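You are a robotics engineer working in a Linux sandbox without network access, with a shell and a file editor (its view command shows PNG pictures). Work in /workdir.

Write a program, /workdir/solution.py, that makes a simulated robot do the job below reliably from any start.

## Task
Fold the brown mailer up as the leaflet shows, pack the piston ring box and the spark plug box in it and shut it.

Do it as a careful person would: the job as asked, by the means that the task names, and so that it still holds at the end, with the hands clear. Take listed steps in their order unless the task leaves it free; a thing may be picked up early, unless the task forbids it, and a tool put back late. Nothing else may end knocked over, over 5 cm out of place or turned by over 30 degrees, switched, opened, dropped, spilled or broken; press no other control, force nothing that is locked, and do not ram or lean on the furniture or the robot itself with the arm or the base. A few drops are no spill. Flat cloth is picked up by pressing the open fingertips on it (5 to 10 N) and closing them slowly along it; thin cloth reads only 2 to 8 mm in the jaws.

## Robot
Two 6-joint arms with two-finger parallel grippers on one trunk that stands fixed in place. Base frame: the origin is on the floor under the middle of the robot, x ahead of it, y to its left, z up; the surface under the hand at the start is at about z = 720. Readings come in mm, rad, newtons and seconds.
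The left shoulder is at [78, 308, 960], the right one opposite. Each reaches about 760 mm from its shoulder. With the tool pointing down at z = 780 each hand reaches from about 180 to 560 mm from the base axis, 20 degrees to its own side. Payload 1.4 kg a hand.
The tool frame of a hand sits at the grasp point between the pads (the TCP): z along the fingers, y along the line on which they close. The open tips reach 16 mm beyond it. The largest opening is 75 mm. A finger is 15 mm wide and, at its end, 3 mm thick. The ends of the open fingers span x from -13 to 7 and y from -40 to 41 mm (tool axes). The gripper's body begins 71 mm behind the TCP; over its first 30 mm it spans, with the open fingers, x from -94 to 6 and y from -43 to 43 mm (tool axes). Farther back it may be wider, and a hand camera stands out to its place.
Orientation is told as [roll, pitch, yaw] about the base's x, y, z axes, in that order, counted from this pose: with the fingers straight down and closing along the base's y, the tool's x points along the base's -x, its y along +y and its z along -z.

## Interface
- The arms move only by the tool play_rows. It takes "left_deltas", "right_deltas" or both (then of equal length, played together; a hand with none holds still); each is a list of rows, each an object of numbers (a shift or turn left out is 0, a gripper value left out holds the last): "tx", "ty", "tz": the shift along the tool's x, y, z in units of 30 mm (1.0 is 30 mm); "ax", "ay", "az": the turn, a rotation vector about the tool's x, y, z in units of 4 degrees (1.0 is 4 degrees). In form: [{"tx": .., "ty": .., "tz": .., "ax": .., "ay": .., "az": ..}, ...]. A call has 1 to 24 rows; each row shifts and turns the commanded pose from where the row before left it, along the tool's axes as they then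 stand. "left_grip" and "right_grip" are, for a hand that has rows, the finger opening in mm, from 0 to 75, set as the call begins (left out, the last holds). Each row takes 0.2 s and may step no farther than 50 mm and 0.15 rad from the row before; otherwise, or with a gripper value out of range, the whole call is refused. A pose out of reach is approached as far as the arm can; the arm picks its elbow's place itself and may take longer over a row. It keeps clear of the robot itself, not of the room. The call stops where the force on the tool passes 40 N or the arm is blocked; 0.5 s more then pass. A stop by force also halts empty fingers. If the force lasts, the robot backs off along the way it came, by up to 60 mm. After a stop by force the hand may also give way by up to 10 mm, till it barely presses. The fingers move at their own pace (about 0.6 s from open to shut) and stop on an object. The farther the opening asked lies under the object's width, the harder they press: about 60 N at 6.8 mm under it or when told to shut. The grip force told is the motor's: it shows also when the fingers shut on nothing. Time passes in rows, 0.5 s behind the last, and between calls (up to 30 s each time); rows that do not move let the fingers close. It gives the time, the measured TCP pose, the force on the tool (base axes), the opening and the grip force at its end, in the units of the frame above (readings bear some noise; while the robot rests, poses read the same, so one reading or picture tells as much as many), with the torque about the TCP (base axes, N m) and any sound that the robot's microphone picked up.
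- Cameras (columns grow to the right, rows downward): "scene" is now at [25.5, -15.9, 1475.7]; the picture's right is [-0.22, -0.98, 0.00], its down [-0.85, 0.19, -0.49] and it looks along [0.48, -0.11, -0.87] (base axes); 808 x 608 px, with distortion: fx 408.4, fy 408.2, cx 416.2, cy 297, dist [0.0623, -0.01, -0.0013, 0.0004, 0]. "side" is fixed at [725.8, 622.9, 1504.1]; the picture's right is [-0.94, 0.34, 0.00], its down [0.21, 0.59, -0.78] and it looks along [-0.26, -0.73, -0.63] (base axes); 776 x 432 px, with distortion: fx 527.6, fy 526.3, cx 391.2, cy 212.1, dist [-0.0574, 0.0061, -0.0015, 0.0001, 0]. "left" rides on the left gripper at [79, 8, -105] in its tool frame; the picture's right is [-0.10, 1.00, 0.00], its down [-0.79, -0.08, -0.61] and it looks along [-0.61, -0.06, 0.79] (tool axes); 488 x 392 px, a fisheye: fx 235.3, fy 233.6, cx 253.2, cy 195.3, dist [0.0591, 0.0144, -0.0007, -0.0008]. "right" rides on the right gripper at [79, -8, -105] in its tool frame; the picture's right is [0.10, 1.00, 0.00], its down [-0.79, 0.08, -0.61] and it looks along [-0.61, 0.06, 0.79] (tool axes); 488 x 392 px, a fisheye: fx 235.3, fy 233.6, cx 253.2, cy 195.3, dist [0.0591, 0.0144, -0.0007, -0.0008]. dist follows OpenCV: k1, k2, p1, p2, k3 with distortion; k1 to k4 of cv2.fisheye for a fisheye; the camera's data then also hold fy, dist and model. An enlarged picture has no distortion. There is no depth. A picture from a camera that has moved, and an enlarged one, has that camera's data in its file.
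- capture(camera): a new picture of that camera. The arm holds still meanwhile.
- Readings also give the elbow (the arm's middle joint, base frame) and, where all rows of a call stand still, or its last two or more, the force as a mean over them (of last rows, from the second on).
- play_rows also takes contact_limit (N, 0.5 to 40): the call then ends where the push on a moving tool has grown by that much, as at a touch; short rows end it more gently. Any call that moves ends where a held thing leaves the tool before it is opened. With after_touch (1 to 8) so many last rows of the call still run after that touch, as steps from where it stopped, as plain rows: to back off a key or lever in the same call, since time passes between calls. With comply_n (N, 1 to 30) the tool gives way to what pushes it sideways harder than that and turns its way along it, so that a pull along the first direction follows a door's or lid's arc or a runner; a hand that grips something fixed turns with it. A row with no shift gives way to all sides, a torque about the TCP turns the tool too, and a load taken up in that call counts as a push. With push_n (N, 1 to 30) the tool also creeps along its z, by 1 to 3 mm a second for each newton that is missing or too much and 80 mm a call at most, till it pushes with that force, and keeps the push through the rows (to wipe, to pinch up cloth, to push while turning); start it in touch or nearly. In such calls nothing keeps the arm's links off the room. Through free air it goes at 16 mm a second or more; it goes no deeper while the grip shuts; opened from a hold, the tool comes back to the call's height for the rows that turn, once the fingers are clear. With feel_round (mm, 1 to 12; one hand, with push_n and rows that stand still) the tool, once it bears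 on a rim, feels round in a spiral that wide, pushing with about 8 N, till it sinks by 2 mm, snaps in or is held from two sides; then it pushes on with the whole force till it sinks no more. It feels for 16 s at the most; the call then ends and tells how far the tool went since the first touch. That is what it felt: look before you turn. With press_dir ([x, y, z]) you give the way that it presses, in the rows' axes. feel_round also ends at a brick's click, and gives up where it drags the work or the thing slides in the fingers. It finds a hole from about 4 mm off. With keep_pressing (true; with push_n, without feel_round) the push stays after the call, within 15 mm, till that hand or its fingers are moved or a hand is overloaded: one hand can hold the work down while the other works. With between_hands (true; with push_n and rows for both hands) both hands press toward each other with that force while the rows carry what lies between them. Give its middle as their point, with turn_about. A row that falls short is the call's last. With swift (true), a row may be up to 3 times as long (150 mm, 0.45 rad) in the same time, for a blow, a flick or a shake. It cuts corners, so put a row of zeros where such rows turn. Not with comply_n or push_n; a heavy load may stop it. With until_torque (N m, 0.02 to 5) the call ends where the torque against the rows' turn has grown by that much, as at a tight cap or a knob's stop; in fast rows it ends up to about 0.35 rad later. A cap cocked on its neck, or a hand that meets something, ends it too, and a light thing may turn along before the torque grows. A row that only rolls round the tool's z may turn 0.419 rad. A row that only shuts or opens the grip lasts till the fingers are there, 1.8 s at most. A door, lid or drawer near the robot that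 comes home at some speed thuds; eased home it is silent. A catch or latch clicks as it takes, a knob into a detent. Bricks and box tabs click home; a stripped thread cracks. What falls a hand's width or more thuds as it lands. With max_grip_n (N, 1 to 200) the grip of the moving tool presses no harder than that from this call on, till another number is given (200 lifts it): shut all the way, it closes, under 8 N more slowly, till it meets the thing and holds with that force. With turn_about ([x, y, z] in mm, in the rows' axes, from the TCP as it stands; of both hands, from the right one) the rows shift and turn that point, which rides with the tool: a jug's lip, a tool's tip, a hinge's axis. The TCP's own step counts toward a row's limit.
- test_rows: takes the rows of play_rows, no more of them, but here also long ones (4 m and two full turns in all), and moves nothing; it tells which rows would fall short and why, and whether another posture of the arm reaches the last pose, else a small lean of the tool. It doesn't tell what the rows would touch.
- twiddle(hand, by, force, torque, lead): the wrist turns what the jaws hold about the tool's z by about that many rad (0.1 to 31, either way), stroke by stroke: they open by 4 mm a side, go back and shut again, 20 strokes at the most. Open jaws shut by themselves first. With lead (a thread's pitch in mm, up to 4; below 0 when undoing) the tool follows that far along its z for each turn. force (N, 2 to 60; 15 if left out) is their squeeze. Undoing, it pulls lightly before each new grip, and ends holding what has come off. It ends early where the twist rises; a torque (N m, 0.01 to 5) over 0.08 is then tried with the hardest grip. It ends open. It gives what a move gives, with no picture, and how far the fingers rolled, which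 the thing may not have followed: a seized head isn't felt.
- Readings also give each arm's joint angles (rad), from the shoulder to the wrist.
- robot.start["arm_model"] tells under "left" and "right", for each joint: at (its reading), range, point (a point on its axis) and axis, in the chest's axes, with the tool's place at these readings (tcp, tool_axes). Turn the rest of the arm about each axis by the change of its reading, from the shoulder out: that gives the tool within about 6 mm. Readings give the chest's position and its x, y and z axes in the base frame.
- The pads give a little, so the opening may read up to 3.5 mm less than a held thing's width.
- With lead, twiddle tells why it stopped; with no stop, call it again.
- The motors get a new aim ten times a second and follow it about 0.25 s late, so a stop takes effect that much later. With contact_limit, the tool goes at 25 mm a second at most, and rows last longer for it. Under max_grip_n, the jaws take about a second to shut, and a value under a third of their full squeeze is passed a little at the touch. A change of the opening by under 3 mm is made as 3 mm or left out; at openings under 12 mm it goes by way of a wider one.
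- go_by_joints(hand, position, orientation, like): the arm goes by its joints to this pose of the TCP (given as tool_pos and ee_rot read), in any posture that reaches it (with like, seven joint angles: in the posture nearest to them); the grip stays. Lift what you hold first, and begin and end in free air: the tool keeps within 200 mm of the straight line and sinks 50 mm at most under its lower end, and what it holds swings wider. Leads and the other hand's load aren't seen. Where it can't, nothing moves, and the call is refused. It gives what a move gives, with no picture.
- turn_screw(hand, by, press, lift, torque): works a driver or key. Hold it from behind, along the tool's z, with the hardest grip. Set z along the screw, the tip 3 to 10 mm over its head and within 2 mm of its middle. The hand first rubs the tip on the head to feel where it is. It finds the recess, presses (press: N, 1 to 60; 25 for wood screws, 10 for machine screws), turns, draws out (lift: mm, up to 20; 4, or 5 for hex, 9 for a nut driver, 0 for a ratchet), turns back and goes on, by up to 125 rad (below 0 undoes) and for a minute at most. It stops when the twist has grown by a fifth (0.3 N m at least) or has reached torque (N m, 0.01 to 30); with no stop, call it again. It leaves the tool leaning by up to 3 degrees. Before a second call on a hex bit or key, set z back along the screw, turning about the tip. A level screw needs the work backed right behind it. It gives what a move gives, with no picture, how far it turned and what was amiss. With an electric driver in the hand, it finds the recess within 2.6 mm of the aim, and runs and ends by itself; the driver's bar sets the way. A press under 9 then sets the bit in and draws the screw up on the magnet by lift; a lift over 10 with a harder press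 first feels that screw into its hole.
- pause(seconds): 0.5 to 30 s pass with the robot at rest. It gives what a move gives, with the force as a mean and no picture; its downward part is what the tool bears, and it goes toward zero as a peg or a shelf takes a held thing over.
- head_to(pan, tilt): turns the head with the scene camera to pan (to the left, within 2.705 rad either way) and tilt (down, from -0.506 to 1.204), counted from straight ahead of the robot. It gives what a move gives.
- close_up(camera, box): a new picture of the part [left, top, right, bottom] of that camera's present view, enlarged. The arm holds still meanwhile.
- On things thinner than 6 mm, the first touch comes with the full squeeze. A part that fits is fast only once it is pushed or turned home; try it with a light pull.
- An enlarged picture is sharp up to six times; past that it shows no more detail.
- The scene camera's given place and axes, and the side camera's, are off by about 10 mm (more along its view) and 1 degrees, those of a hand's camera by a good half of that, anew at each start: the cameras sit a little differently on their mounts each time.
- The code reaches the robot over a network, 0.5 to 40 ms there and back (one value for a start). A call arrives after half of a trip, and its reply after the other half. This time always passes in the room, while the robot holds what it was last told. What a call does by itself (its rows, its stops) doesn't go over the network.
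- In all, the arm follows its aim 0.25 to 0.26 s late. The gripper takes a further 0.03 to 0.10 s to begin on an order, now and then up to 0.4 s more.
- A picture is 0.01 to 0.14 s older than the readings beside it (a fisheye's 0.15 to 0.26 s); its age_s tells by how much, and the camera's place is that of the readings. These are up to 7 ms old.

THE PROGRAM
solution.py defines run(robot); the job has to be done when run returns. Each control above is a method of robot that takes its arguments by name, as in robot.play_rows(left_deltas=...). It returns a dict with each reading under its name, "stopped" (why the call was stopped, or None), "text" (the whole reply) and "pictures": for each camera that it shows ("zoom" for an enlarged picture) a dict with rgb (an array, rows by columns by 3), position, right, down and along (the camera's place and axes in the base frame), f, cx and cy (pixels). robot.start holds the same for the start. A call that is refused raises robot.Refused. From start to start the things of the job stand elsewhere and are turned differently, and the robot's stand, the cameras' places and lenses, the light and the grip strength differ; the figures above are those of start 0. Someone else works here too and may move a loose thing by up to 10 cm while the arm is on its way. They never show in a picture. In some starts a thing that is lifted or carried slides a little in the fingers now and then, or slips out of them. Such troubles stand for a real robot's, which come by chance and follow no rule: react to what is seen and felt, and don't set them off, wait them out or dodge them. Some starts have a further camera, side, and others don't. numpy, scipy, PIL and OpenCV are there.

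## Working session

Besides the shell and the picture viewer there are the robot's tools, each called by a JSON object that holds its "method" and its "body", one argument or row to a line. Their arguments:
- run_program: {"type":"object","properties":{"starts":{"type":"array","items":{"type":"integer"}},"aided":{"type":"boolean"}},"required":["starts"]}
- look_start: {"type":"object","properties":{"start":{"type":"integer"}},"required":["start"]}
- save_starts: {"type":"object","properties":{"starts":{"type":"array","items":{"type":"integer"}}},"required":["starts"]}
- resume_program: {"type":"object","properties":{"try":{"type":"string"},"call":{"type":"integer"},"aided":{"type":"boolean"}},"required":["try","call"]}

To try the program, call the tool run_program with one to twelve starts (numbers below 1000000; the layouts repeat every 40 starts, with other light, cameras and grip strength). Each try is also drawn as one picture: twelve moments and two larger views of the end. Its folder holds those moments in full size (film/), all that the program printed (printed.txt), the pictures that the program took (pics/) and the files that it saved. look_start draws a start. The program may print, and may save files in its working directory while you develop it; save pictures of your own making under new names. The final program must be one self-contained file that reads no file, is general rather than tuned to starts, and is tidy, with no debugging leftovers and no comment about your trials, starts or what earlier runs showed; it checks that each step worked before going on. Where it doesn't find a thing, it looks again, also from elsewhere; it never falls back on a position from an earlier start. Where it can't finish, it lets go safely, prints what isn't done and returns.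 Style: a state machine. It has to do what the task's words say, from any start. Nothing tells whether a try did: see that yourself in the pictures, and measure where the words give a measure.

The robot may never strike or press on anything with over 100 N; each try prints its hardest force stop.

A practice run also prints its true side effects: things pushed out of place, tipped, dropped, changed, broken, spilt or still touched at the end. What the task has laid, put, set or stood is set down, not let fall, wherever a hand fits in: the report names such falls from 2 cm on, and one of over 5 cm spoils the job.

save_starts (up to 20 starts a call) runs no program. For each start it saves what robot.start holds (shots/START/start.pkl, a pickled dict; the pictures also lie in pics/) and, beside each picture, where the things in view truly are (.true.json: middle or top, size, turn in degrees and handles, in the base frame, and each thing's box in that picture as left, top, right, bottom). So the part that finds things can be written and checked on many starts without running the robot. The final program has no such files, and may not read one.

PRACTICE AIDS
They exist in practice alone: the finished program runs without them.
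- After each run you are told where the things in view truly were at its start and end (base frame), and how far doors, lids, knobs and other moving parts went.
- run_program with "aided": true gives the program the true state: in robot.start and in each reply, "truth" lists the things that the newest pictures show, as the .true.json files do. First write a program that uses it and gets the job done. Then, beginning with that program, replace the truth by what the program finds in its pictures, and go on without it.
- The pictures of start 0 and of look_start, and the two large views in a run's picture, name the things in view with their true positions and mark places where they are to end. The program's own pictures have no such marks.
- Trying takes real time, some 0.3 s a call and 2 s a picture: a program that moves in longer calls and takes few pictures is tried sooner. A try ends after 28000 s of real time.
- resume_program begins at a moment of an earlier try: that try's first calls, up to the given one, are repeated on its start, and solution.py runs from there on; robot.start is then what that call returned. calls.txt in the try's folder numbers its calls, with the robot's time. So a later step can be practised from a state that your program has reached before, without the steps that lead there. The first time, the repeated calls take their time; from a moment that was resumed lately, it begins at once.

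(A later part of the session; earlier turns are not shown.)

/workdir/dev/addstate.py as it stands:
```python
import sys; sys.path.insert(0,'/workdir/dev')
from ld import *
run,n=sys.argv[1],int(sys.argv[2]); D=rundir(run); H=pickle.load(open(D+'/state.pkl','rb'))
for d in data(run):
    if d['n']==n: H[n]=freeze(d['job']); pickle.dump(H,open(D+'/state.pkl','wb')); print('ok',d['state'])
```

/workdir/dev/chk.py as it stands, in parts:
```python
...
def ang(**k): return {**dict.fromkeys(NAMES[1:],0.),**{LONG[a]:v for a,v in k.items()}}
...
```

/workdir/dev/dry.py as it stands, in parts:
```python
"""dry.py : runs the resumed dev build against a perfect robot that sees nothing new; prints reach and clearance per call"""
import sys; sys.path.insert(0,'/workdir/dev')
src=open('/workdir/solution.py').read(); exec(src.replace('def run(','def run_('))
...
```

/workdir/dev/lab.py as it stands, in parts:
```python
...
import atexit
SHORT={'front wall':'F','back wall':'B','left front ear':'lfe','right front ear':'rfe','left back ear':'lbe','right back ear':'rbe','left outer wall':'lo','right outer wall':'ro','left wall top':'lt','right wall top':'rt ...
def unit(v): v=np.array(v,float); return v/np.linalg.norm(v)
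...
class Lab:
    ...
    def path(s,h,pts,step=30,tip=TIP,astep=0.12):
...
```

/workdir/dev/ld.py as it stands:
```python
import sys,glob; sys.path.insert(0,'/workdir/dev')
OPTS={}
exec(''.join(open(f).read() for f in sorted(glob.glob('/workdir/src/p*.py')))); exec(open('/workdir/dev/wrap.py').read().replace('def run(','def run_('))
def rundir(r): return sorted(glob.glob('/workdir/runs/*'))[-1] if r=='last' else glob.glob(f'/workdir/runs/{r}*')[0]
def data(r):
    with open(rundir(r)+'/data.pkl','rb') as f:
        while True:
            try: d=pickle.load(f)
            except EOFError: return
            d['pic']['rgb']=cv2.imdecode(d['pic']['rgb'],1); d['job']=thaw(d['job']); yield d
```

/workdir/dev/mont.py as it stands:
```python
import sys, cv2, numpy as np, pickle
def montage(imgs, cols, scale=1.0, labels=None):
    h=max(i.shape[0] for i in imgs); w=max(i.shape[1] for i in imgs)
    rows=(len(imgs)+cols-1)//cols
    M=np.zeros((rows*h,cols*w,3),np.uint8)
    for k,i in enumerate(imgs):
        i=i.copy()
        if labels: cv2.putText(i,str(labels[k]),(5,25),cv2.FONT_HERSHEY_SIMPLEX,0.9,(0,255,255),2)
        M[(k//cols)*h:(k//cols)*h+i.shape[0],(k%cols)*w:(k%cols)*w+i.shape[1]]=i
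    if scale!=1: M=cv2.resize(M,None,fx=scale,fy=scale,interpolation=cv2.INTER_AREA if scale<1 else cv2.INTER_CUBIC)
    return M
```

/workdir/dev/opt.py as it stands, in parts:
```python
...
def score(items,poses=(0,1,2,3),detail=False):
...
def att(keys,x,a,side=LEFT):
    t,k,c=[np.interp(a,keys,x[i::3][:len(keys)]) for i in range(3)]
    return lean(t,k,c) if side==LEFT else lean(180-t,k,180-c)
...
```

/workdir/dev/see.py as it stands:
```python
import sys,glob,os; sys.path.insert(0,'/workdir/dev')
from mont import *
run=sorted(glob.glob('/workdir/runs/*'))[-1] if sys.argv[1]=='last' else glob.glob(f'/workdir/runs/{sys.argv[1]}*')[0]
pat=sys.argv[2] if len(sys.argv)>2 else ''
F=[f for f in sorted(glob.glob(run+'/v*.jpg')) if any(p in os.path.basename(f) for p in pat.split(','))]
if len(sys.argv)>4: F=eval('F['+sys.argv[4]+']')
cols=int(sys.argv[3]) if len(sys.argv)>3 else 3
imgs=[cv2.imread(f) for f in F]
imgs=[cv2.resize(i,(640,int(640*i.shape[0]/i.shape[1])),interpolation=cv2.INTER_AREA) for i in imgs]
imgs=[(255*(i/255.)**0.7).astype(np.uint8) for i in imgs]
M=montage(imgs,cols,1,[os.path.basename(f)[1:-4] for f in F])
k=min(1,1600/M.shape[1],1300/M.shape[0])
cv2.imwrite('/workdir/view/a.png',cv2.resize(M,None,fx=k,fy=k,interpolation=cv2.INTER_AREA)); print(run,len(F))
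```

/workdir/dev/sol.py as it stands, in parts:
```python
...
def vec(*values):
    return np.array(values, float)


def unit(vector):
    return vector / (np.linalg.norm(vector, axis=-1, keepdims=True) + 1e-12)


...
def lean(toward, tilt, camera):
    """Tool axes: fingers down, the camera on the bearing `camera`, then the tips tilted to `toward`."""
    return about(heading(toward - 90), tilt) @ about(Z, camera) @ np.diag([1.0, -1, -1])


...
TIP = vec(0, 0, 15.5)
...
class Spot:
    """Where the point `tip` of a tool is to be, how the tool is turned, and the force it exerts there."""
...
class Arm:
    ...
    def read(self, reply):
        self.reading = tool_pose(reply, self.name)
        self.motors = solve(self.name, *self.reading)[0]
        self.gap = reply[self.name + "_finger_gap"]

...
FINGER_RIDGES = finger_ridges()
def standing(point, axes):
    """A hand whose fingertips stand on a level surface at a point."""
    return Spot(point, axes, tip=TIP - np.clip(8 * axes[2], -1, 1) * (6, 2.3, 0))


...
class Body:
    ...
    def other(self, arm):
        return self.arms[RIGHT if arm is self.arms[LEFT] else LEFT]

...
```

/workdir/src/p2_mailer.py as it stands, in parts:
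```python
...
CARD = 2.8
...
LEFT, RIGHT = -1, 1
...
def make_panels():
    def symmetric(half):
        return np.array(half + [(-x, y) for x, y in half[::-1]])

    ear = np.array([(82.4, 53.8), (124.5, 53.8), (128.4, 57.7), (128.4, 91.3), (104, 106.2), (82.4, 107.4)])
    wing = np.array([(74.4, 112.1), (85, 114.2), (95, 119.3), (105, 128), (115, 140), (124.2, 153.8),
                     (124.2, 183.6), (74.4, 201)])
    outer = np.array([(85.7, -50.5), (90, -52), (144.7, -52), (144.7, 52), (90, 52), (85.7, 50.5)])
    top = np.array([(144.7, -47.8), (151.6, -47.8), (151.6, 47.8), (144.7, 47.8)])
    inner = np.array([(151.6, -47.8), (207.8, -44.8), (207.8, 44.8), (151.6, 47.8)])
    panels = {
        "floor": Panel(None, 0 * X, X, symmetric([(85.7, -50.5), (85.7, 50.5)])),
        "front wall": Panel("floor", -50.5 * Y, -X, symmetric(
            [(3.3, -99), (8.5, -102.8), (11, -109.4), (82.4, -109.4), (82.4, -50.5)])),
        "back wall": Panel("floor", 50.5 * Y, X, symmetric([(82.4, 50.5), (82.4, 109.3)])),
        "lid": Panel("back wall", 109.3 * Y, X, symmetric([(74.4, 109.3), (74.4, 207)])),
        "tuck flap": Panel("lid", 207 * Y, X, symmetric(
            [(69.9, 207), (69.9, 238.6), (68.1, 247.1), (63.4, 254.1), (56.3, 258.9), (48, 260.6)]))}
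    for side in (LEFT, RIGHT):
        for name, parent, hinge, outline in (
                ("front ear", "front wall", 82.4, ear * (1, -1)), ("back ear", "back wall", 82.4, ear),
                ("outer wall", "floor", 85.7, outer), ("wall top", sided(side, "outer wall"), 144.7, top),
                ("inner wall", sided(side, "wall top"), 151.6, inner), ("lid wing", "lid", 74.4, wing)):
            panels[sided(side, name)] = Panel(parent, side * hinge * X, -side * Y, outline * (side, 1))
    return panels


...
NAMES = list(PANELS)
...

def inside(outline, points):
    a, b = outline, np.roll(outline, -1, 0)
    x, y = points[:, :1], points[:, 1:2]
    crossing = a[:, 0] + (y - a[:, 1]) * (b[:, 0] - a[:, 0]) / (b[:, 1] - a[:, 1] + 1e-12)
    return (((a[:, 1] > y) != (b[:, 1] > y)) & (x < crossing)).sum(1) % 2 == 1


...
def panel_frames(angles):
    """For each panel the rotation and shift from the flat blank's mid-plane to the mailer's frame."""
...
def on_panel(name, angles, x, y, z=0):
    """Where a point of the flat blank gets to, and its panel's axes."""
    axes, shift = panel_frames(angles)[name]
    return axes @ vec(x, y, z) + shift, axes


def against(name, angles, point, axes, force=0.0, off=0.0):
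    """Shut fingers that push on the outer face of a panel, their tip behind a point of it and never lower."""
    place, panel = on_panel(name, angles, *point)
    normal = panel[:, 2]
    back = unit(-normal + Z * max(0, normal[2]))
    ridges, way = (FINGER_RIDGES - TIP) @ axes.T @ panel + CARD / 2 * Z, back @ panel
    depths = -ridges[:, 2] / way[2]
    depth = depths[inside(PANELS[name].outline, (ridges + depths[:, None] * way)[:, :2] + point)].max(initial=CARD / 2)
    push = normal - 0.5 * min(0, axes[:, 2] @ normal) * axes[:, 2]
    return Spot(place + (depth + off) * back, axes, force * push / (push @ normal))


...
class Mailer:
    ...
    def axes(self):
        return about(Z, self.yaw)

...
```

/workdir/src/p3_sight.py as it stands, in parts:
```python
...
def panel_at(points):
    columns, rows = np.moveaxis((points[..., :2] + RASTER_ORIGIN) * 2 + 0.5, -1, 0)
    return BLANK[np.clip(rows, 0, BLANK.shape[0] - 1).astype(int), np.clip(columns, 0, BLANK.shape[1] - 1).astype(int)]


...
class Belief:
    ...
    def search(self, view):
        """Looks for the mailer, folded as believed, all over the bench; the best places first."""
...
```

```bash
cd /workdir && ls runs | tail -8 && ls runs/049_start5 && tail -30 runs/049_start5/printed.txt && python3 dev/addstate.py 049 237; python3 dev/see.py 049 scene 3 -3: ; ls view pics start0/pics
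```

```text
042_start5
043_start5
044_start5
045_start5
046_start5
047_start5
048_start5
049_start5
calls.txt
data.pkl
film
film.png
log.txt
pics
printed.txt
solution.py
state.pkl
v157_front_wall_right.jpg
v161_front_wall_left.jpg
v164_pushed_peek.jpg
v167_front_wall_scene.jpg
v169_front_wall_left.jpg
v172_pushed_peek.jpg
v175_front_wall_scene.jpg
v180_left_ears_right.jpg
v184_left_ears_left.jpg
v188_pushed_peek.jpg
v191_left_ears_scene.jpg
v193_left_ears_left.jpg
v196_pushed_peek.jpg
v199_left_ears_scene.jpg
v201_left_ears_left.jpg
v204_pushed_peek.jpg
v207_left_ears_scene.jpg
v211_right_ears_left.jpg
v215_right_ears_right.jpg
v218_pushed_peek.jpg
v221_right_ears_scene.jpg
v223_right_ears_right.jpg
v226_pushed_peek.jpg
v229_right_ears_scene.jpg
v231_right_ears_right.jpg
v234_pushed_peek.jpg
v237_right_ears_scene.jpg
== [153] front_wall
   [159] pin r goal [35.  26.   2.8] miss [-0.6  0.6 -1.7] F [ 2.5 -1.7 23.4] gap 0.0
   [163] pushed l goal [-54.  -25.5  34.7] miss [-7.9 21.7  0.9] F [-0.9 -9.   5.8] gap 0.0
[164] peek pushed box 393,22,2 -91 t1 | F=110 B=76 lfe=18 lbe=10 lo=-5 lt=4
[167] LOOK 0.87 box 394,23,0 -91 t0 | F=64 B=76 lfe=14[20]
   [171] pushed l goal [-54.  -25.5  34.7] miss [-3.1  0.8 -0. ] F [-0.1 -4.3  2.8] gap 0.0
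[172] peek pushed box 395,23,0 -91 t0 | F=130 B=76 lbe=10
[175] LOOK 0.82 box 395,23,0 -91 t0 | F=77 B=76 lfe=8[18]
== [175] left_ears
   [182] pin r goal [180.   -0.    2.8] miss [ 1.2 -1.7  0.4] F [-0.7  0.1 20.2] gap 40.0
   [187] pushed l goal [-58.9 -30.3  34.8] miss [0.8 2.4 1.4] F [-0.8 -0.8  1.8] gap 0.0
[188] peek pushed box 395,23,1 -91 t0 | F=72 B=76 lfe=141 lbe=10
[191] LOOK 0.80 box 395,23,1 -91 t0 | F=71 lfe=84 lbe=10
   [195] pushed l goal [-57.9  31.9  34.8] miss [-0.2 -2.4 -1.1] F [-1.7 -2.3  0.8] gap 0.0
[196] peek pushed box 395,23,0 -91 t0 | B=63 lfe=84 lbe=138
[199] LOOK 0.86 box 395,23,1 -91 t0 | F=71 lfe=84 lbe=83
   [203] pushed l goal [-57.4  39.7  37.6] miss [-2.1 -0.9 -0. ] F [-2.2 -2.8  0.6] gap 0.0
[204] peek pushed box 395,23,0 -91 t0 | B=62 lfe=84 lbe=144
[207] LOOK 0.88 box 395,23,1 -91 t0 | B=62 lfe=84 lbe=86
== [207] right_ears
   [213] pin l goal [-180.     0.     2.8] miss [ 0.2 -5.  -3.7] F [-0.9 -0.2 24.2] gap 40.0
   [217] pushed r goal [ 58.8 -33.8  36.6] miss [-3.9  3.9  2.9] F [ 2.5 -0.8  1.4] gap 0.0
[218] peek pushed box 395,23,1 -91 t0 | F=71 B=62 lfe=84 lbe=86 rfe=139
[221] LOOK 0.89 box 395,23,1 -91 t0 | F=70 lfe=84 lbe=86 rfe=83
   [225] pushed r goal [57.3 41.6 38. ] miss [-2.2  0.8  2.6] F [ 2.  -1.6  1.2] gap 0.0
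[226] peek pushed box 395,23,1 -91 t0 | B=59 lfe=84 lbe=86 rfe=83 rbe=137
[229] LOOK 0.91 box 395,23,1 -91 t0 | B=59 lfe=84 lbe=86 rfe=83 rbe=82
   [233] pushed r goal [57.2 43.6 38.3] miss [0.2 1.3 1.5] F [ 1.5 -1.9  0.1] gap 0.0
[234] peek pushed box 395,23,1 -91 t0 | B=60 lfe=84 lbe=86 rfe=83 rbe=141
[237] LOOK 0.90 box 395,23,1 -91 t0 | B=60 lfe=84 lbe=86 rfe=83 rbe=85
ok right_ears
/workdir/runs/049_start5 3
pics:

start0/pics:
000_left.json
000_left.png
000_right.json
000_right.png
000_scene.json
000_scene.png
000_side.json
000_side.png

view:
a.png
b.png
m0.png
m12.png
m18.png
m24.png
m6.png
```

```bash
cd /workdir && cat src/p3_sight.py | sed -n 1,330p
```

```text
# ------------------------------------------------------------------ pictures

@dataclass
class Camera:
    """A pinhole (enlarged pictures) or a fisheye (the hands' own pictures)."""
    picture: dict
    position: np.ndarray
    axes: np.ndarray

    @classmethod
    def of(cls, picture):
        return cls(picture, vec(*picture["position"]), np.transpose([picture[key] for key in ("right", "down", "along")]))

    def carried(self, shift, turned):
        return Camera(self.picture, turned @ self.position + shift, turned @ self.axes)

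    def seen_from(self, origin, axes):
        return self.carried(-axes.T @ origin, axes.T)

    def adjusted(self, change):
        return Camera(self.picture, self.position + change[:3], about(change[3:], 1) @ self.axes)

    def project(self, points):
        lens, local = self.picture, (points - self.position) @ self.axes
        if lens.get("model") == "fisheye":
            radius = np.linalg.norm(local[..., :2], axis=-1) + 1e-9
            angle = np.arctan2(radius, local[..., 2])
            scale = angle * np.polyval([*lens["dist"][::-1], 1], angle ** 2) / radius
        else:
            scale = 1 / np.maximum(local[..., 2], 1)
        return local[..., :2] * scale[..., None] * (lens["f"], lens.get("fy", lens["f"])) + (lens["cx"], lens["cy"])

    def sees(self, points):
        pixels, size = self.project(points), vec(*self.picture["rgb"].shape[1::-1])
        return (abs(pixels - size / 2) < size / 2 - 5).all(-1) & (unit(points - self.position) @ self.axes[:, 2] > 0.42)

    def across(self, points, tangents, outward):
        """For points of edges: their pixels, the edges' normals there, and how a shift moves them along those."""
        pixels = self.project(points)
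        slopes = np.stack([self.project(points + 0.1 * axis) - pixels for axis in (X, Y, Z)], -1) * 10
        normals = unit(np.einsum("nij,nj->ni", slopes, tangents)[:, ::-1] * (1, -1))
        gains = np.einsum("ni,nij->nj", normals, slopes)
        signs = np.sign((gains * outward).sum(1))[:, None]
        return pixels, normals * signs, gains * signs


def sample(image, pixels):
    if not pixels.size:
        return np.zeros(pixels.shape[:-1] + image.shape[2:], np.float32)
    return cv2.remap(image, pixels.astype(np.float32), None, cv2.INTER_LINEAR, borderMode=cv2.BORDER_REPLICATE)


def profiles(image, pixels, normals, offsets):
    return sample(image, pixels[:, None] + normals[:, None] * offsets[:, None])


def smooth(picture):
    return cv2.GaussianBlur(picture["rgb"].astype(np.float32), (0, 0), 0.7)


def colour_cast(picture):
    """What grey looks like to a camera; most of the room is grey."""
    pixels = smooth(picture)[::4, ::4].reshape(-1, 3)
    pixels = pixels[pixels.min(1) > np.percentile(pixels.min(1), 55)]
    return np.median(pixels / pixels.mean(1, keepdims=True), axis=0).astype(np.float32)


def best_offsets(strengths, slopes, offsets, spreads):
    """Along each normal the likeliest edge: where its slope is steepest, and its strength."""
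    rows, last = np.arange(len(strengths)), len(offsets) - 2
    best = np.clip((strengths * np.exp(-0.5 * (offsets / spreads[:, None]) ** 2)).argmax(1), 1, last)
    found = strengths[rows, best]
    for _ in range(4):
        best = np.clip(best + np.argmax([slopes[rows, best + step] for step in (-1, 0, 1)], axis=0) - 1, 1, last)
    before, peak, after = (slopes[rows, best + step] for step in (-1, 0, 1))
    misses = offsets[best] + 0.25 * np.clip((before - after) / np.minimum(before - 2 * peak + after, -1e-6), -2, 2)
    return misses, np.maximum(found, strengths[rows, best])


def robust_step(jacobian, misses, weights, scales, prior, away):
    """The change that best explains the misses, given a prior `away` from here; and its information matrix."""
    change = np.zeros(len(away))
    for grace in (3, 1.7, 1, 1):
        trust = weights / scales ** 2 / (1 + ((misses - jacobian @ change) / (grace * scales)) ** 2) ** 2
        information = jacobian.T @ (jacobian * trust[:, None]) + prior
        change = np.linalg.solve(information, jacobian.T @ (trust * misses) + prior @ away)
    return change, information


def finger_outline():
    """Points and tangents of the open fingers' outline as their own camera sees it, and its outward side."""
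    outline = np.array([(6, 22.6, -48), (6, 15.1, -30), (6, 7.55, -12), (6, 4.66, 4), (6, 2.57, 15.5), (6, 0, 15.5),
                        (-5.5, 0, 15.5), (-19, 0, 0), (-28.8, 0, -15), (-38.8, 0, -30), (-45.8, 0, -40)]) + 38.2 * Y
    points = np.vstack([start + (end - start) * (np.arange(count)[:, None] + 0.5) / count
                        for start, end, count in zip(outline, outline[1:], (6, 6, 6, 5, 2, 3, 6, 6, 6, 3))])
    tangents = np.repeat(unit(np.diff(outline, axis=0)), (6, 6, 6, 5, 2, 3, 6, 6, 6, 3), axis=0)
    return np.vstack([points, points * (1, -1, 1)]), np.vstack([tangents, tangents * (-1, 1, -1)])


def fit_mount(camera):
    """Corrects a hand camera's place in its tool's frame by the dark outline of the open fingers."""
    points, tangents = finger_outline()
    grey, change = smooth(camera.picture).mean(2), np.zeros(6)
    for spread in (16, 12, 7, 4, 3, 3):
        now = camera.adjusted(change)
        pixels, normals, gains = now.across(points, tangents, np.cross(points - now.position, tangents))
        offsets = np.arange(-spread, spread + 0.1, 0.5)
        rises = profiles(grey, pixels, normals, offsets + 1) - profiles(grey, pixels, normals, offsets - 1)
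        misses, rises = best_offsets(rises, rises, offsets, np.full(len(points), spread))
        jacobian = -np.c_[gains, np.radians(np.cross(points - now.position, gains))]
        prior = np.diag(np.repeat([4.0, 0.45], 3) ** -2)
        change += robust_step(jacobian, misses, (rises > 10) / 3, max(0.7, spread / 4), prior, -change)[0]
    return camera.adjusted(change), np.mean((abs(misses) < 0.7) & (rises > 10))


# ------------------------------------------------------------------ seeing the mailer

RASTER_ORIGIN = vec(215, 115)
SLOTS = [np.array([(80.7, -11), (76.3, -11), (76.3, 11), (80.7, 11)]) * (side, 1) for side in (LEFT, RIGHT)]


def blank_raster():
    """The flat blank at half a millimetre a cell: which panel lies there."""
    raster = np.full((770, 860), -1, np.int16)
    for index, outline in [*enumerate(panel.outline for panel in PANELS.values()), *((-1, slot) for slot in SLOTS)]:
        cv2.fillPoly(raster, [((outline + RASTER_ORIGIN) * 16).astype(np.int32)], index, shift=3)
    return raster


BLANK = blank_raster()


def panel_at(points):
    columns, rows = np.moveaxis((points[..., :2] + RASTER_ORIGIN) * 2 + 0.5, -1, 0)
    return BLANK[np.clip(rows, 0, BLANK.shape[0] - 1).astype(int), np.clip(columns, 0, BLANK.shape[1] - 1).astype(int)]


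def blank_edges():
    """Points along the cuts and folds: their panel, their place and outward normal, and the panel beyond a fold."""
    found = []
    loops = [(index, panel.outline, 1) for index, panel in enumerate(PANELS.values())] + [(0, slot, -1) for slot in SLOTS]
    for index, outline, facing in loops:
        ends = np.roll(outline, -1, 0)
        winding = facing * np.sign((outline * ends[:, ::-1] * (1, -1)).sum())
        for start, end in zip(outline, ends):
            count = max(1, int(np.linalg.norm(end - start) / 4.5))
            normal = winding * unit(end - start)[::-1] * (1, -1)
            for point in start + (end - start) * (np.arange(count)[:, None] + 0.5) / count:
                beyond = panel_at(point + normal)
                if beyond < 0 and not ("inner" in NAMES[index] and abs(point[1]) < 12):
                    found += [(index, *point, face * CARD / 2, *normal, 0, -1) for face in (1, -1)]
                elif beyond >= 0 and PANELS[NAMES[beyond]].parent == NAMES[index]:
                    found.append((index, *point, 0, *normal, 0, beyond))
    found = np.array(found)
    return found[:, 0].astype(int), found[:, 1:4], found[:, 4:7], found[:, 7].astype(int)


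EDGE_PANELS, EDGE_POINTS, EDGE_NORMALS, EDGE_BEYOND = blank_edges()


def lineage(name):
    return [name, *lineage(PANELS[name].parent)] if name else []


CARRIES = np.array([[hinge in lineage(name) for hinge in NAMES[1:]] for name in NAMES])

# The unknowns: the head camera's error, the mailer's place and hinges, and the arms' lasting and passing errors.
HEAD, PLACE, HINGES = slice(0, 6), slice(6, 9), slice(9, 25)
ZEROS = {"left": slice(25, 31), "right": slice(31, 37)}
SLACK = {"left": slice(37, 43), "right": slice(43, 49)}
SLACK_SPREAD = vec(0.25, 0.3, 0.35, 0.45, 0.45, 0.55)


def hinge_index(name):
    return HINGES.start + NAMES.index(name) - 1


def mailer_of(state):
    x, y, yaw = state[PLACE]
    return Mailer(vec(x, y, BENCH), yaw, dict(zip(NAMES[1:], state[HINGES])))


def arm_error(state, name):
    return np.radians(state[ZEROS[name]] + state[SLACK[name]])


class Shape:
    """The mailer's panels in the base frame."""

    def __init__(self, mailer):
        frames = panel_frames(mailer.angles).values()
        self.axes = mailer.axes @ np.array([axes for axes, _ in frames])
        self.origins = mailer.to_base(np.array([shift for _, shift in frames]))

    def hits(self, eye, points):
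        """For each panel and point, how far beyond the point the ray from the eye meets the panel."""
        start = np.einsum("ki,kij->kj", eye - self.origins, self.axes)[:, None]
        rays = unit(points - eye) @ self.axes
        lengths = -start[..., 2] / (rays[..., 2] + 1e-9)
        met = panel_at(start[..., :2] + lengths[..., None] * rays[..., :2]) == np.arange(len(NAMES))[:, None]
        return np.where(met & (lengths > 0), lengths - np.linalg.norm(points - eye, axis=1), np.inf)


def screened(eye, points, balls):
    """Which points are hidden by a ball."""
    rays, centres = unit(points - eye), balls[:, :3] - eye
    along = np.clip(rays @ centres.T, 0, np.linalg.norm(points - eye, axis=1)[:, None])
    return ((centres ** 2).sum(1) - 2 * along * (rays @ centres.T) + along ** 2 < balls[:, 3] ** 2).any(1)


@dataclass
class Edges:
    """Points where a picture should show an edge of the card."""
    panels: np.ndarray
    points: np.ndarray
    pixels: np.ndarray
    normals: np.ndarray
    gains: np.ndarray
    free: np.ndarray        # no card lies behind the edge
    dark: np.ndarray        # beyond the edge comes a gap or the dark flutes of a cut
    weights: np.ndarray


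class View:
    """One picture, from the head (without `arm`) or from a hand, and what the robot hides in it."""

    def __init__(self, camera, cast, balls, arm=None):
        self.given, self.balls, self.arm = camera, balls, arm
        self.joints = arm and arm.joints() - arm.offset
        self.colours = smooth(camera.picture) / cast
        self.tones = np.dstack([np.maximum(self.colours[..., 0] - self.colours[..., 2], 0), self.colours[..., 0]])

    def camera(self, state):
        if not self.arm:
            return self.given.adjusted(state[HEAD])
        return self.given.carried(*links(self.arm.name, self.joints + arm_error(state, self.arm.name))[:2])

    def edges(self, state, among=slice(None)):
        camera, shape = self.camera(state), Shape(mailer_of(state))
        panels, flat, beyond = EDGE_PANELS[among], EDGE_POINTS[among], EDGE_BEYOND[among]
        axes = shape.axes[panels]
        points = np.einsum("nij,nj->ni", axes, flat) + shape.origins[panels]
        normals, onward = (np.einsum("nij,nj->ni", shape.axes[owners], EDGE_NORMALS[among]) for owners in (panels, beyond))
        faces, tangents = axes[..., 2] * np.sign(flat[:, 2:]), np.cross(normals, axes[..., 2])
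        to_eye = unit(camera.position - points)
        sideways = unit(np.cross(tangents, to_eye))

        def dot(first, second):
            return (first * second).sum(1)

        fold, face_seen, cut_seen = beyond >= 0, dot(faces, to_eye) > 0, dot(normals, to_eye) > 0
        outward = sideways * np.sign(dot(sideways, np.where((face_seen | fold)[:, None], normals, -faces)))[:, None]
        points = points + outward * fold[:, None] * CARD / 2
        band = abs(dot(faces, outward)) * CARD * cut_seen
        keep = np.flatnonzero(np.where(fold, dot(onward, outward) < -0.05, face_seen | cut_seen) & camera.sees(points)
                              & (abs(dot(tangents, to_eye)) < 0.97))
        own = np.arange(len(NAMES))[:, None]
        own = (own == panels[keep]) | (own == beyond[keep])
        inner = shape.hits(camera.position, (points - 2.5 * outward)[keep])
        outer = shape.hits(camera.position, (points + 2.0 * outward)[keep])
        near, far = (np.isinf(shape.hits(camera.position, (points + (by + band)[:, None] * outward)[keep]).min(0)) for by in (1, 6))
        pixels, normals, gains = camera.across(points[keep], tangents[keep], outward[keep])
        scale = np.linalg.norm(gains, axis=1)
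        free, dark = near & far, near | ((band[keep] * scale > 1.2) & (abs(EDGE_NORMALS[among][keep, 1]) > 0.6))
        good = (np.isfinite(inner.min(0)) & (np.where(own, np.inf, np.minimum(inner, outer)).min(0) > -2)
                & (dark | (face_seen | fold)[keep]) & ~screened(camera.position, points[keep], self.balls))
        weights = np.clip(scale * np.sqrt(1 - dot(tangents, to_eye)[keep] ** 2), 0, 1) * (0.3 + 0.4 * dark + 0.3 * free)
        pixels = pixels + 0.6 * normals * free[:, None]
        return Edges(*(values[good] for values in (panels[keep], points[keep], pixels, normals, gains, free, dark, weights)))

    def strengths(self, edges, reach):
        """How much the picture looks like each edge at offsets along its normal; about 1 where it does."""
        offsets = np.arange(-np.ceil(reach) - 3, np.ceil(reach) + 3.1, 0.5)
        along = edges.normals[:, ::-1] * (1.5, -1.5)
        both = sum(profiles(self.tones, edges.pixels + by * along, edges.normals, offsets) for by in (-1, 0, 1)) / 3
        free = edges.free[:, None]
        tone = np.where(free, both[..., 0], both[..., 1])
        level, drops = np.maximum(tone[:, :-12], tone[:, 2:-10]) + 8, tone[:, 4:-8] - tone[:, 8:-4]
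        drops = np.where(edges.dark[:, None], np.maximum(drops, 0), abs(drops))
        bare = np.clip(1.8 - 3 * tone[:, 12:] / level, 0, 1)
        on_card = np.clip(8 * both[:, :-12, 0] / (both[:, :-12, 1] + 10) - 0.7, 0, 1)
        return drops / level * np.where(free, 2.2 * bare, 3.5) * on_card, drops, offsets[6:-6]

    def agreement(self, edges, reach=1):
        return np.minimum(self.strengths(edges, reach)[0].max(1), 1)

    def score(self, state, among=slice(None), reach=1):
        edges = self.edges(state, among)
        return edges.weights @ (self.agreement(edges, reach) - 0.4)

    def jacobian(self, state, edges):
        """How far each unknown moves each edge along its normal in the picture."""
        def turning(axes, pivots):
            return np.radians(np.einsum("nki,ki->nk", np.cross(edges.points[:, None] - pivots, edges.gains[:, None]), axes))

        mailer, jacobian = mailer_of(state), np.zeros((len(edges.points), len(state)))
        shape, hinges = Shape(mailer), list(PANELS.values())[1:]
        axes, pivots = (np.einsum("kij,kj->ki", shape.axes[1:], [getattr(hinge, key) for hinge in hinges]) for key in ("axis", "pivot"))
        jacobian[:, HINGES] = turning(axes, pivots + shape.origins[1:]) * CARRIES[edges.panels]
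        jacobian[:, PLACE] = np.c_[edges.gains[:, :2], turning(Z[None], mailer.centre[None])]
        if self.arm:
            name = self.arm.name
            pivots, axes = links(name, self.joints + arm_error(state, name))[2:]
            jacobian[:, ZEROS[name]] = jacobian[:, SLACK[name]] = -turning(axes, pivots)
        else:
            jacobian[:, HEAD] = -np.c_[edges.gains, turning(np.eye(3), np.tile(self.camera(state).position, (3, 1)))]
        return jacobian


class Belief:
    """A Kalman filter over the unknowns, corrected by the mailer's edges in pictures."""

    def __init__(self):
        self.state = np.zeros(49)
        zeros = vec(1.2, 1.2, 1.5, 2.5, 2.5, 2.5)
        spreads = np.r_[np.full(3, 7), np.full(3, 0.7), np.full(3, 10), np.full(16, 0.5), zeros, zeros, SLACK_SPREAD, SLACK_SPREAD]
        self.covariance = np.diag(spreads ** 2)

    def spread(self, index):
        return np.sqrt(self.covariance.diagonal()[index])

    def expect(self, index, value, spread):
        """Forgets what was known of some unknowns."""
        self.state[index] = value
        self.covariance[index] = self.covariance[:, index] = 0
        self.loosen(index, spread)

    def loosen(self, index, spread):
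        index = np.arange(len(self.state))[index]
```

```bash
cd /workdir && sed -n 330,480p src/p3_sight.py
```

```text
        index = np.arange(len(self.state))[index]
        self.covariance[index, index] += np.square(spread)

    def refine(self, view, state, doubts):
        """Draws the model's edges to the picture's, searching as far as the shares `doubts` of the prior allow."""
        prior = np.linalg.inv(self.covariance)
        for doubt in doubts:
            edges = view.edges(state)
            jacobian = view.jacobian(state, edges)
            spreads = np.clip(doubt * np.sqrt(((jacobian @ self.covariance) * jacobian).sum(1)), 1.5, 20)
            misses, strengths = best_offsets(*view.strengths(edges, 2 * spreads.max(initial=1)), spreads)
            weights = edges.weights * np.clip(2 * strengths - 0.5, 0, 1) * (abs(misses) < 2.5 * spreads) / 6
            change, information = robust_step(jacobian, misses, weights, spreads / 2, prior, self.state - state)
            state = state + change
        return state, information

    def scan(self, view, state):
        """Tries each doubtful hinge through its range, from the floor outward."""
        state = state.copy()
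        for column, name in enumerate(NAMES[1:]):
            index, among = hinge_index(name), CARRIES[EDGE_PANELS, column] | (EDGE_BEYOND == column + 1)
            spread = self.spread(index)
            if spread < 3:
                continue
            lever = np.hypot(*np.ptp(EDGE_POINTS[among, :2] * abs(np.cross(PANELS[name].axis, Z))[:2], axis=0))
            angles = self.state[index] + steps(-3 * spread, 3 * spread, 150 / lever)
            merits = []
            for state[index] in angles:
                merits.append(view.score(state, among, 2) / 2 - 0.5 * ((state[index] - self.state[index]) / spread) ** 2)
            state[index] = angles[np.argmax(merits)]
        return state

    def fit(self, view, state=None):
        """The best explanation of a picture, its information matrix, and the share of the edges that agree."""
        def merit(found):
            away = found[0] - self.state
            return view.score(found[0]) / 2 - 0.5 * away @ np.linalg.solve(self.covariance, away)

        best = self.refine(view, self.state if state is None else state, (1.5, 1, 0.6, 0.3, 0.1, 0, 0))
        for _ in range(2):
            scanned = self.scan(view, best[0])
            if abs(scanned - best[0]).max() < 3:
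                break
            best = max(best, self.refine(view, scanned, (0.2, 0.1, 0, 0)), key=merit)
        edges = view.edges(best[0])
        return *best, edges.weights @ (view.agreement(edges) > 0.5) / (edges.weights.sum() + 10)

    def accept(self, state, information):
        self.state, self.covariance = state, np.linalg.inv(information)

    def search(self, view):
        """Looks for the mailer, folded as believed, all over the bench; the best places first."""
        camera, cell = view.camera(self.state), 4
        grid = bench_grid(cell)
        red, green, blue = np.moveaxis(sample(view.colours, camera.project(grid)), -1, 0)
        brown = (red - blue) / (red + green + blue + 25)
        known = camera.sees(grid) & ~screened(camera.position, grid.reshape(-1, 3), view.balls).reshape(brown.shape)
        card = (np.clip((brown - 0.075) * 30, -1, 1) * known).astype(np.float32)
        patch = np.stack(np.meshgrid(*[np.arange(-300, 301, cell)] * 2, 0), -1)[:, :, 0]
        believed, found = mailer_of(self.state), []
        for yaw in range(-180, 180, 5):
            shape = Shape(replace(believed, yaw=yaw))
            inner = np.isfinite(shape.hits(camera.position, (patch + believed.centre).reshape(-1, 3)).min(0))
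            inner = inner.reshape(patch.shape[:2]).astype(np.float32)
            matches = cv2.filter2D(card, -1, 2 * inner - cv2.dilate(inner, np.ones((11, 11))), borderType=cv2.BORDER_CONSTANT)
            found.append((matches.max(), *grid.reshape(-1, 3)[matches.argmax(), :2], yaw))
        return [vec(*place[1:]) for place in sorted(found, reverse=True)[:3]]


# ------------------------------------------------------------------ seeing the boxes and the bench

def cuboid_edges():
    """For the twelve edges of a unit cube: five points on each, and the normals of the two faces that meet there."""
    normals = np.array([(first * np.eye(3)[axis - 1], second * np.eye(3)[axis - 2], np.eye(3)[axis])
                        for axis, first, second in product(range(3), (1, -1), (1, -1))])
    points = (normals[:, None, 0] + normals[:, None, 1]) / 2 + normals[:, None, 2] * np.linspace(-0.4, 0.4, 5)[:, None]
    return points, normals[:, :2]


CUBE_POINTS, CUBE_FACES = cuboid_edges()


def tint(colours, parcel):
    """How surely colours are a box's own, from 0 to 1."""
    red, green, blue = np.moveaxis(colours / (colours.sum(-1, keepdims=True) + 25), -1, 0)
    return np.clip((green - red - 0.03) * 20 if parcel.green else (np.minimum(red, green) - blue - 0.13) * 15, 0, 1)


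def parcel_scores(view, camera, parcel, places, width):
    """How well a box's outline fits the picture at each place (x, y, yaw), looking `width` pixels to both sides."""
    centres, axes = np.c_[places[:, :2], np.full(len(places), parcel.centre[2])], Rotation.from_euler("z", places[:, 2:], True).as_matrix()
    points = np.einsum("hij,epj->hepi", axes, CUBE_POINTS * parcel.size) + centres[:, None, None]
    faces = (np.einsum("hij,efj,hei->hef", axes, CUBE_FACES, camera.position - points[:, :, 2]) > 0).sum(2)[..., None]
    pixels = camera.project(points)
    normals = unit(pixels[:, :, 3:4] - pixels[:, :, 1:2])[..., ::-1] * (1, -1)
    normals = normals * np.sign(((pixels - camera.project(centres)[:, None, None]) * normals).sum(-1, keepdims=True))
    inner, outer = (sample(view.colours, (pixels + by * normals).reshape(len(places), -1, 2)).reshape(*pixels.shape[:3], 3)
                    for by in (-width, width))
    contrast = np.tanh(np.linalg.norm(inner - outer, axis=-1) / (0.4 * np.maximum(inner, outer).sum(-1) + 20) * 2)
    seen = ~screened(camera.position, points[:, :, 2].reshape(-1, 3), view.balls).reshape(faces.shape) & camera.sees(points)
    lengths = np.linalg.norm(pixels[:, :, 4] - pixels[:, :, 0], axis=-1)[..., None] * (faces > 0)
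    fits = np.where(faces == 1, contrast + tint(inner, parcel) - 1.5 * tint(outer, parcel), 0.6 * contrast)
    return (fits * seen * lengths).sum((1, 2)) / (5 * lengths.sum((1, 2)))


def fit_parcel(view, camera, parcel, reach):
    """The box at the best place within `reach` of where it is believed to be, and how well it fits there."""
    place = vec(*parcel.centre[:2], parcel.yaw)
    scale = camera.picture["f"] / np.linalg.norm(parcel.centre - camera.position)
    for span, step, swing, notch in ((reach, 4, 90, 10), (4, 1.5, 10, 3.5), (1.5, 0.5, 3, 1)):
        shifts = steps(-span, span, step)
        places = place + np.array(list(product(shifts, shifts, steps(-swing, swing, notch))))
        scores = parcel_scores(view, camera, parcel, places, max(1.3, 0.8 * step * scale))
        place = places[scores.argmax()]
    return replace(parcel, centre=vec(*place[:2], parcel.centre[2]), yaw=place[2]), scores.max()


def bench_grid(cell, height=0.0):
    return np.stack(np.meshgrid(np.arange(-150, 1050, cell), np.arange(-800, 600, cell), BENCH + height), -1)[:, :, 0]


def search_parcel(view, camera, parcel):
    """The best fit of a box among the patches of its colour on the bench."""
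    grid = bench_grid(2, parcel.size[2] / 2)
    own = (tint(sample(view.colours, camera.project(grid)), parcel) > 0.5) & camera.sees(grid) & (grid[..., 0] < 900)
    count, _, sizes, middles = cv2.connectedComponentsWithStats(cv2.dilate(own.astype(np.uint8), np.ones((5, 5))))
    patches = sorted(range(1, count), key=lambda patch: -sizes[patch, cv2.CC_STAT_AREA])[:4]
    fits = [fit_parcel(view, camera, replace(parcel, centre=grid[int(middles[patch, 1]), int(middles[patch, 0])]), 28)
            for patch in patches if sizes[patch, cv2.CC_STAT_AREA] > 60]
    return max(fits, key=lambda fit: fit[1], default=(parcel, 0))


def find_bench_edge(view, camera, on_bench):
    """The bench's front edge as (inward normal, offset): the innermost long line before the things on the bench."""
    light, lines = np.log(view.colours.sum(2) + 20), []
    for angle in np.arange(-65, 20, 0.5):
        normal, along = heading(angle), heading(angle + 90)
        nearest = (on_bench @ normal).min()
        offsets = np.arange(nearest - 300, nearest - 10, 2.0)
        points = offsets[:, None, None] * normal + (on_bench[0] @ along + np.arange(-700, 700, 12))[:, None] * along + BENCH * Z
        seen = camera.sees(points) & (points[..., 0] > 225)
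        profile = sample(light, camera.project(points))
        rises = np.clip((profile[4:] - profile[:-4]) / 0.15, -1, 1) * seen[2:-2]
        scores = rises.sum(1) / (seen[2:-2].sum(1) + 15)
        lines.append((scores.max(), normal, offsets[2:-2][np.flatnonzero(scores > 0.7 * scores.max())[-1]] - 2))
    return max(lines, key=lambda line: line[0])
```

View /workdir/view/a.png

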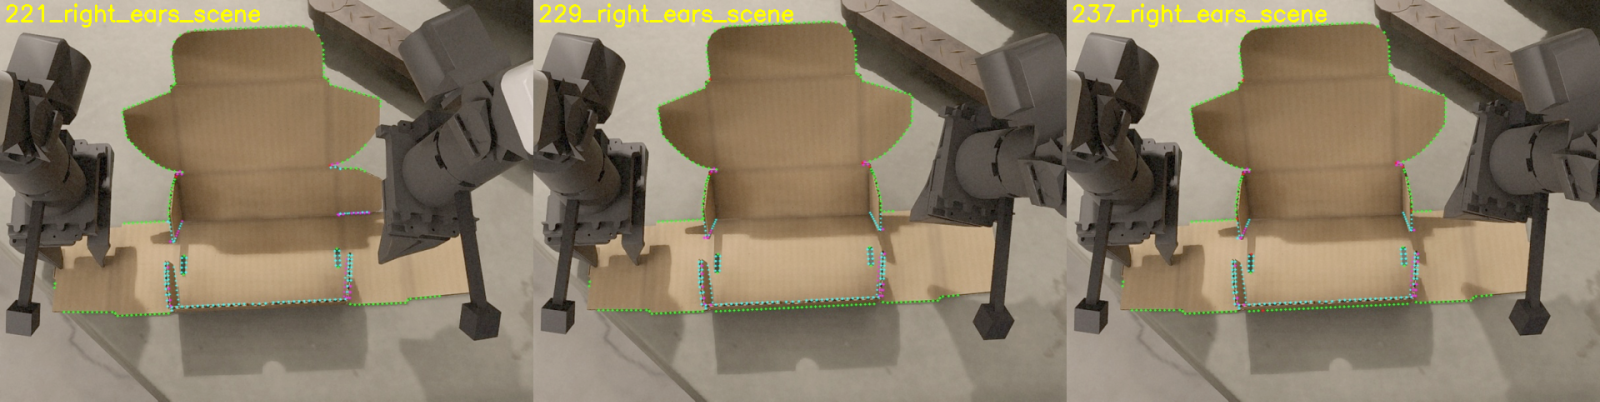

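```bash
cd /workdir
python3 - <<'E'
import re
p='src/p2_mailer.py'; s=open(p).read()
old=s[s.index('def against('):s.index('@dataclass\nclass Mailer')]
new='''def against(angles, point, axes, force=0.0, off=0.0):
    """Shut fingers that push on the card's outer face, their tip behind a point of the blank and never lower."""
    name = NAMES[panel_at(vec(*point))]
    place, panel = on_panel(name, angles, *point)
    normal = panel[:, 2]
    back = unit(-normal + Z * max(0, normal[2]))
    ridges, way = (FINGER_RIDGES - TIP) @ axes.T @ panel + CARD / 2 * Z, back @ panel
    depths = -ridges[:, 2] / way[2]
    in_plane = [index for index, (other, _) in enumerate(panel_frames(angles).values()) if other[:, 2] @ normal > 0.95]
    on_card = np.isin(panel_at((ridges + depths[:, None] * way)[:, :2] + point), in_plane)
    push = normal - 0.5 * min(0, axes[:, 2] @ normal) * axes[:, 2]
    return Spot(place + (depths[on_card].max(initial=CARD / 2) + off) * back, axes, force * push / (push @ normal))


'''
s=s.replace(old,new)
# move the raster to the mailer part
q='src/p3_sight.py'; t=open(q).read()
blk=t[t.index('RASTER_ORIGIN = '):t.index('def blank_edges')]
t=t.replace(blk,'')
s=s.replace('def inside(outline, points):',blk+'def inside(outline, points):')
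open(p,'w').write(s); open(q,'w').write(t)
E
cd dev && cat > /tmp/s1.py <<'E'
import sys; sys.path.insert(0,'/workdir/dev')
from opt import *
pin=(RIGHT,replace(standing(vec(180,0,CARD),lean(90,10,270)),force=-18*Z),70,{})
which=sys.argv[1]
if which=='B':
    keys=[90,115,135,152]
    def f(x):
        it=[]
        for a in keys:
            A=ang(B=a,F=42,lbe=5,lfe=18); d=np.interp(a,[105,135,152],[222,145,120])
            it.append((A,[(LEFT,against(A,(-52,d),att(keys,x,a),0.2/(d-50)*1000),0,{'tuck flap':3,'lid':3,'left lid wing':3,'back wall':3}),pin]))
        return it
    search(f,[18,66,288,14,55,284,10,48,280,10,35,275],[8,5,8]*4,n=200,pull=.3)
else:
    keys=[40,85,120,152]
    for px in (-20,20):
      def f(x):
        it=[]
        for a in keys:
            A=ang(B=88,F=a,lfe=10); d=np.interp(a,[40,85],[78,94])
            it.append((A,[(LEFT,against(A,(px,-d),att(keys,x,a),3.5),0,{'front wall':3}),pin]))
        return it
      search(f,[52,33,192,42,42,215,32,39,235,30,25,240],[8,5,8]*4,n=200,pull=.3)
E
export OMP_NUM_THREADS=1; (time python3 /tmp/s1.py B) & (python3 /tmp/s1.py F); wait
```

```text
[18, 66, 288, 14, 55, 284, 10, 48, 280, 10, 35, 275] ['8:#1 R p0 rw 3', '15:#2 R p0 rbe 5', '39:#0 R p3 back', '46:#2 L p0 lw* 12', '50:#0 L p0 tf* 14', '56:#1 L p0 lid* 16']
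[52, 31, 199, 34, 43, 217, 31, 39, 234, 48, 28, 238] ['9:#0 R p0 rw 3', '23:#3 L p0 lid 8', '34:#3 L p0 tf 11', '39:#0 R p3 back', '47:#0 R p0 rbe 16', '47:#3 R p0 rfe 16']
[52, 31, 199, 34, 43, 217, 31, 39, 234, 48, 28, 238] ['9:#0 R p0 rw 3', '23:#3 L p0 lid 8', '34:#3 L p0 tf 11', '39:#0 R p3 back', '47:#0 R p0 rbe 16', '47:#3 R p0 rfe 16']
real	0m11.528s
user	0m10.922s
sys	0m0.094s
```

```bash
cd /workdir/dev && cat > /tmp/s1.py <<'E'
import sys; sys.path.insert(0,'/workdir/dev')
from opt import *
def pin(x): return (RIGHT,replace(standing(vec(x[0],0,CARD),lean(x[2]+180,x[1],x[2])),force=-18*Z),66,{})
keysB=[90,115,135,152]; xb=vec(18,66,288,14,55,284,10,48,280,10,35,275)
keysF=[40,85,120,152]; xf=vec(52,31,199,34,43,217,31,39,234,48,28,238)
def f(x):
    it=[]
    for a in keysB:
        A=ang(B=a,F=42,lbe=5,lfe=18); d=np.interp(a,[105,135,152],[222,145,120])
        it.append((A,[(LEFT,against(A,(-52,d),att(keysB,xb,a),0.2/(d-50)*1000),0,{'tuck flap':3,'lid':3,'left lid wing':3,'back wall':3}),pin(x)]))
    for a in keysF:
        A=ang(B=88,F=a,lfe=10); d=np.interp(a,[40,85],[78,94])
        it.append((A,[(LEFT,against(A,(0,-d),att(keysF,xf,a),3.5),0,{'front wall':3}),pin(x)]))
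    return it
for x in ([175,30,0],[175,25,-15],[180,20,-30],[170,35,0]): print(x,score(f(x),detail=True))
E
export OMP_NUM_THREADS=1; python3 /tmp/s1.py
```

```text
[175, 30, 0] ['4:#0 R p0 rw 1', '10:#0 R p3 back', '23:#7 L p0 lid 8', '34:#7 L p0 tf 11', '46:#2 L p0 lw* 12', '50:#0 L p0 tf* 14']
[175, 25, -15] ['-12:#1 R p0 rw -4', '23:#7 L p0 lid 8', '34:#7 L p0 tf 11', '46:#2 L p0 lw* 12', '50:#0 L p0 tf* 14', '55:#4 L p0 F* 15']
[180, 20, -30] ['-46:#1 R p0 rw -15', '23:#7 L p0 lid 8', '34:#7 L p0 tf 11', '46:#2 L p0 lw* 12', '46:#6 R p0 rfe 15', '50:#0 L p0 tf* 14']
[170, 35, 0] ['0:#0 R p3 back', '16:#0 R p0 rw 5', '23:#7 L p0 lid 8', '34:#7 L p0 tf 11', '46:#2 L p0 lw* 12', '50:#0 L p0 tf* 14']
```

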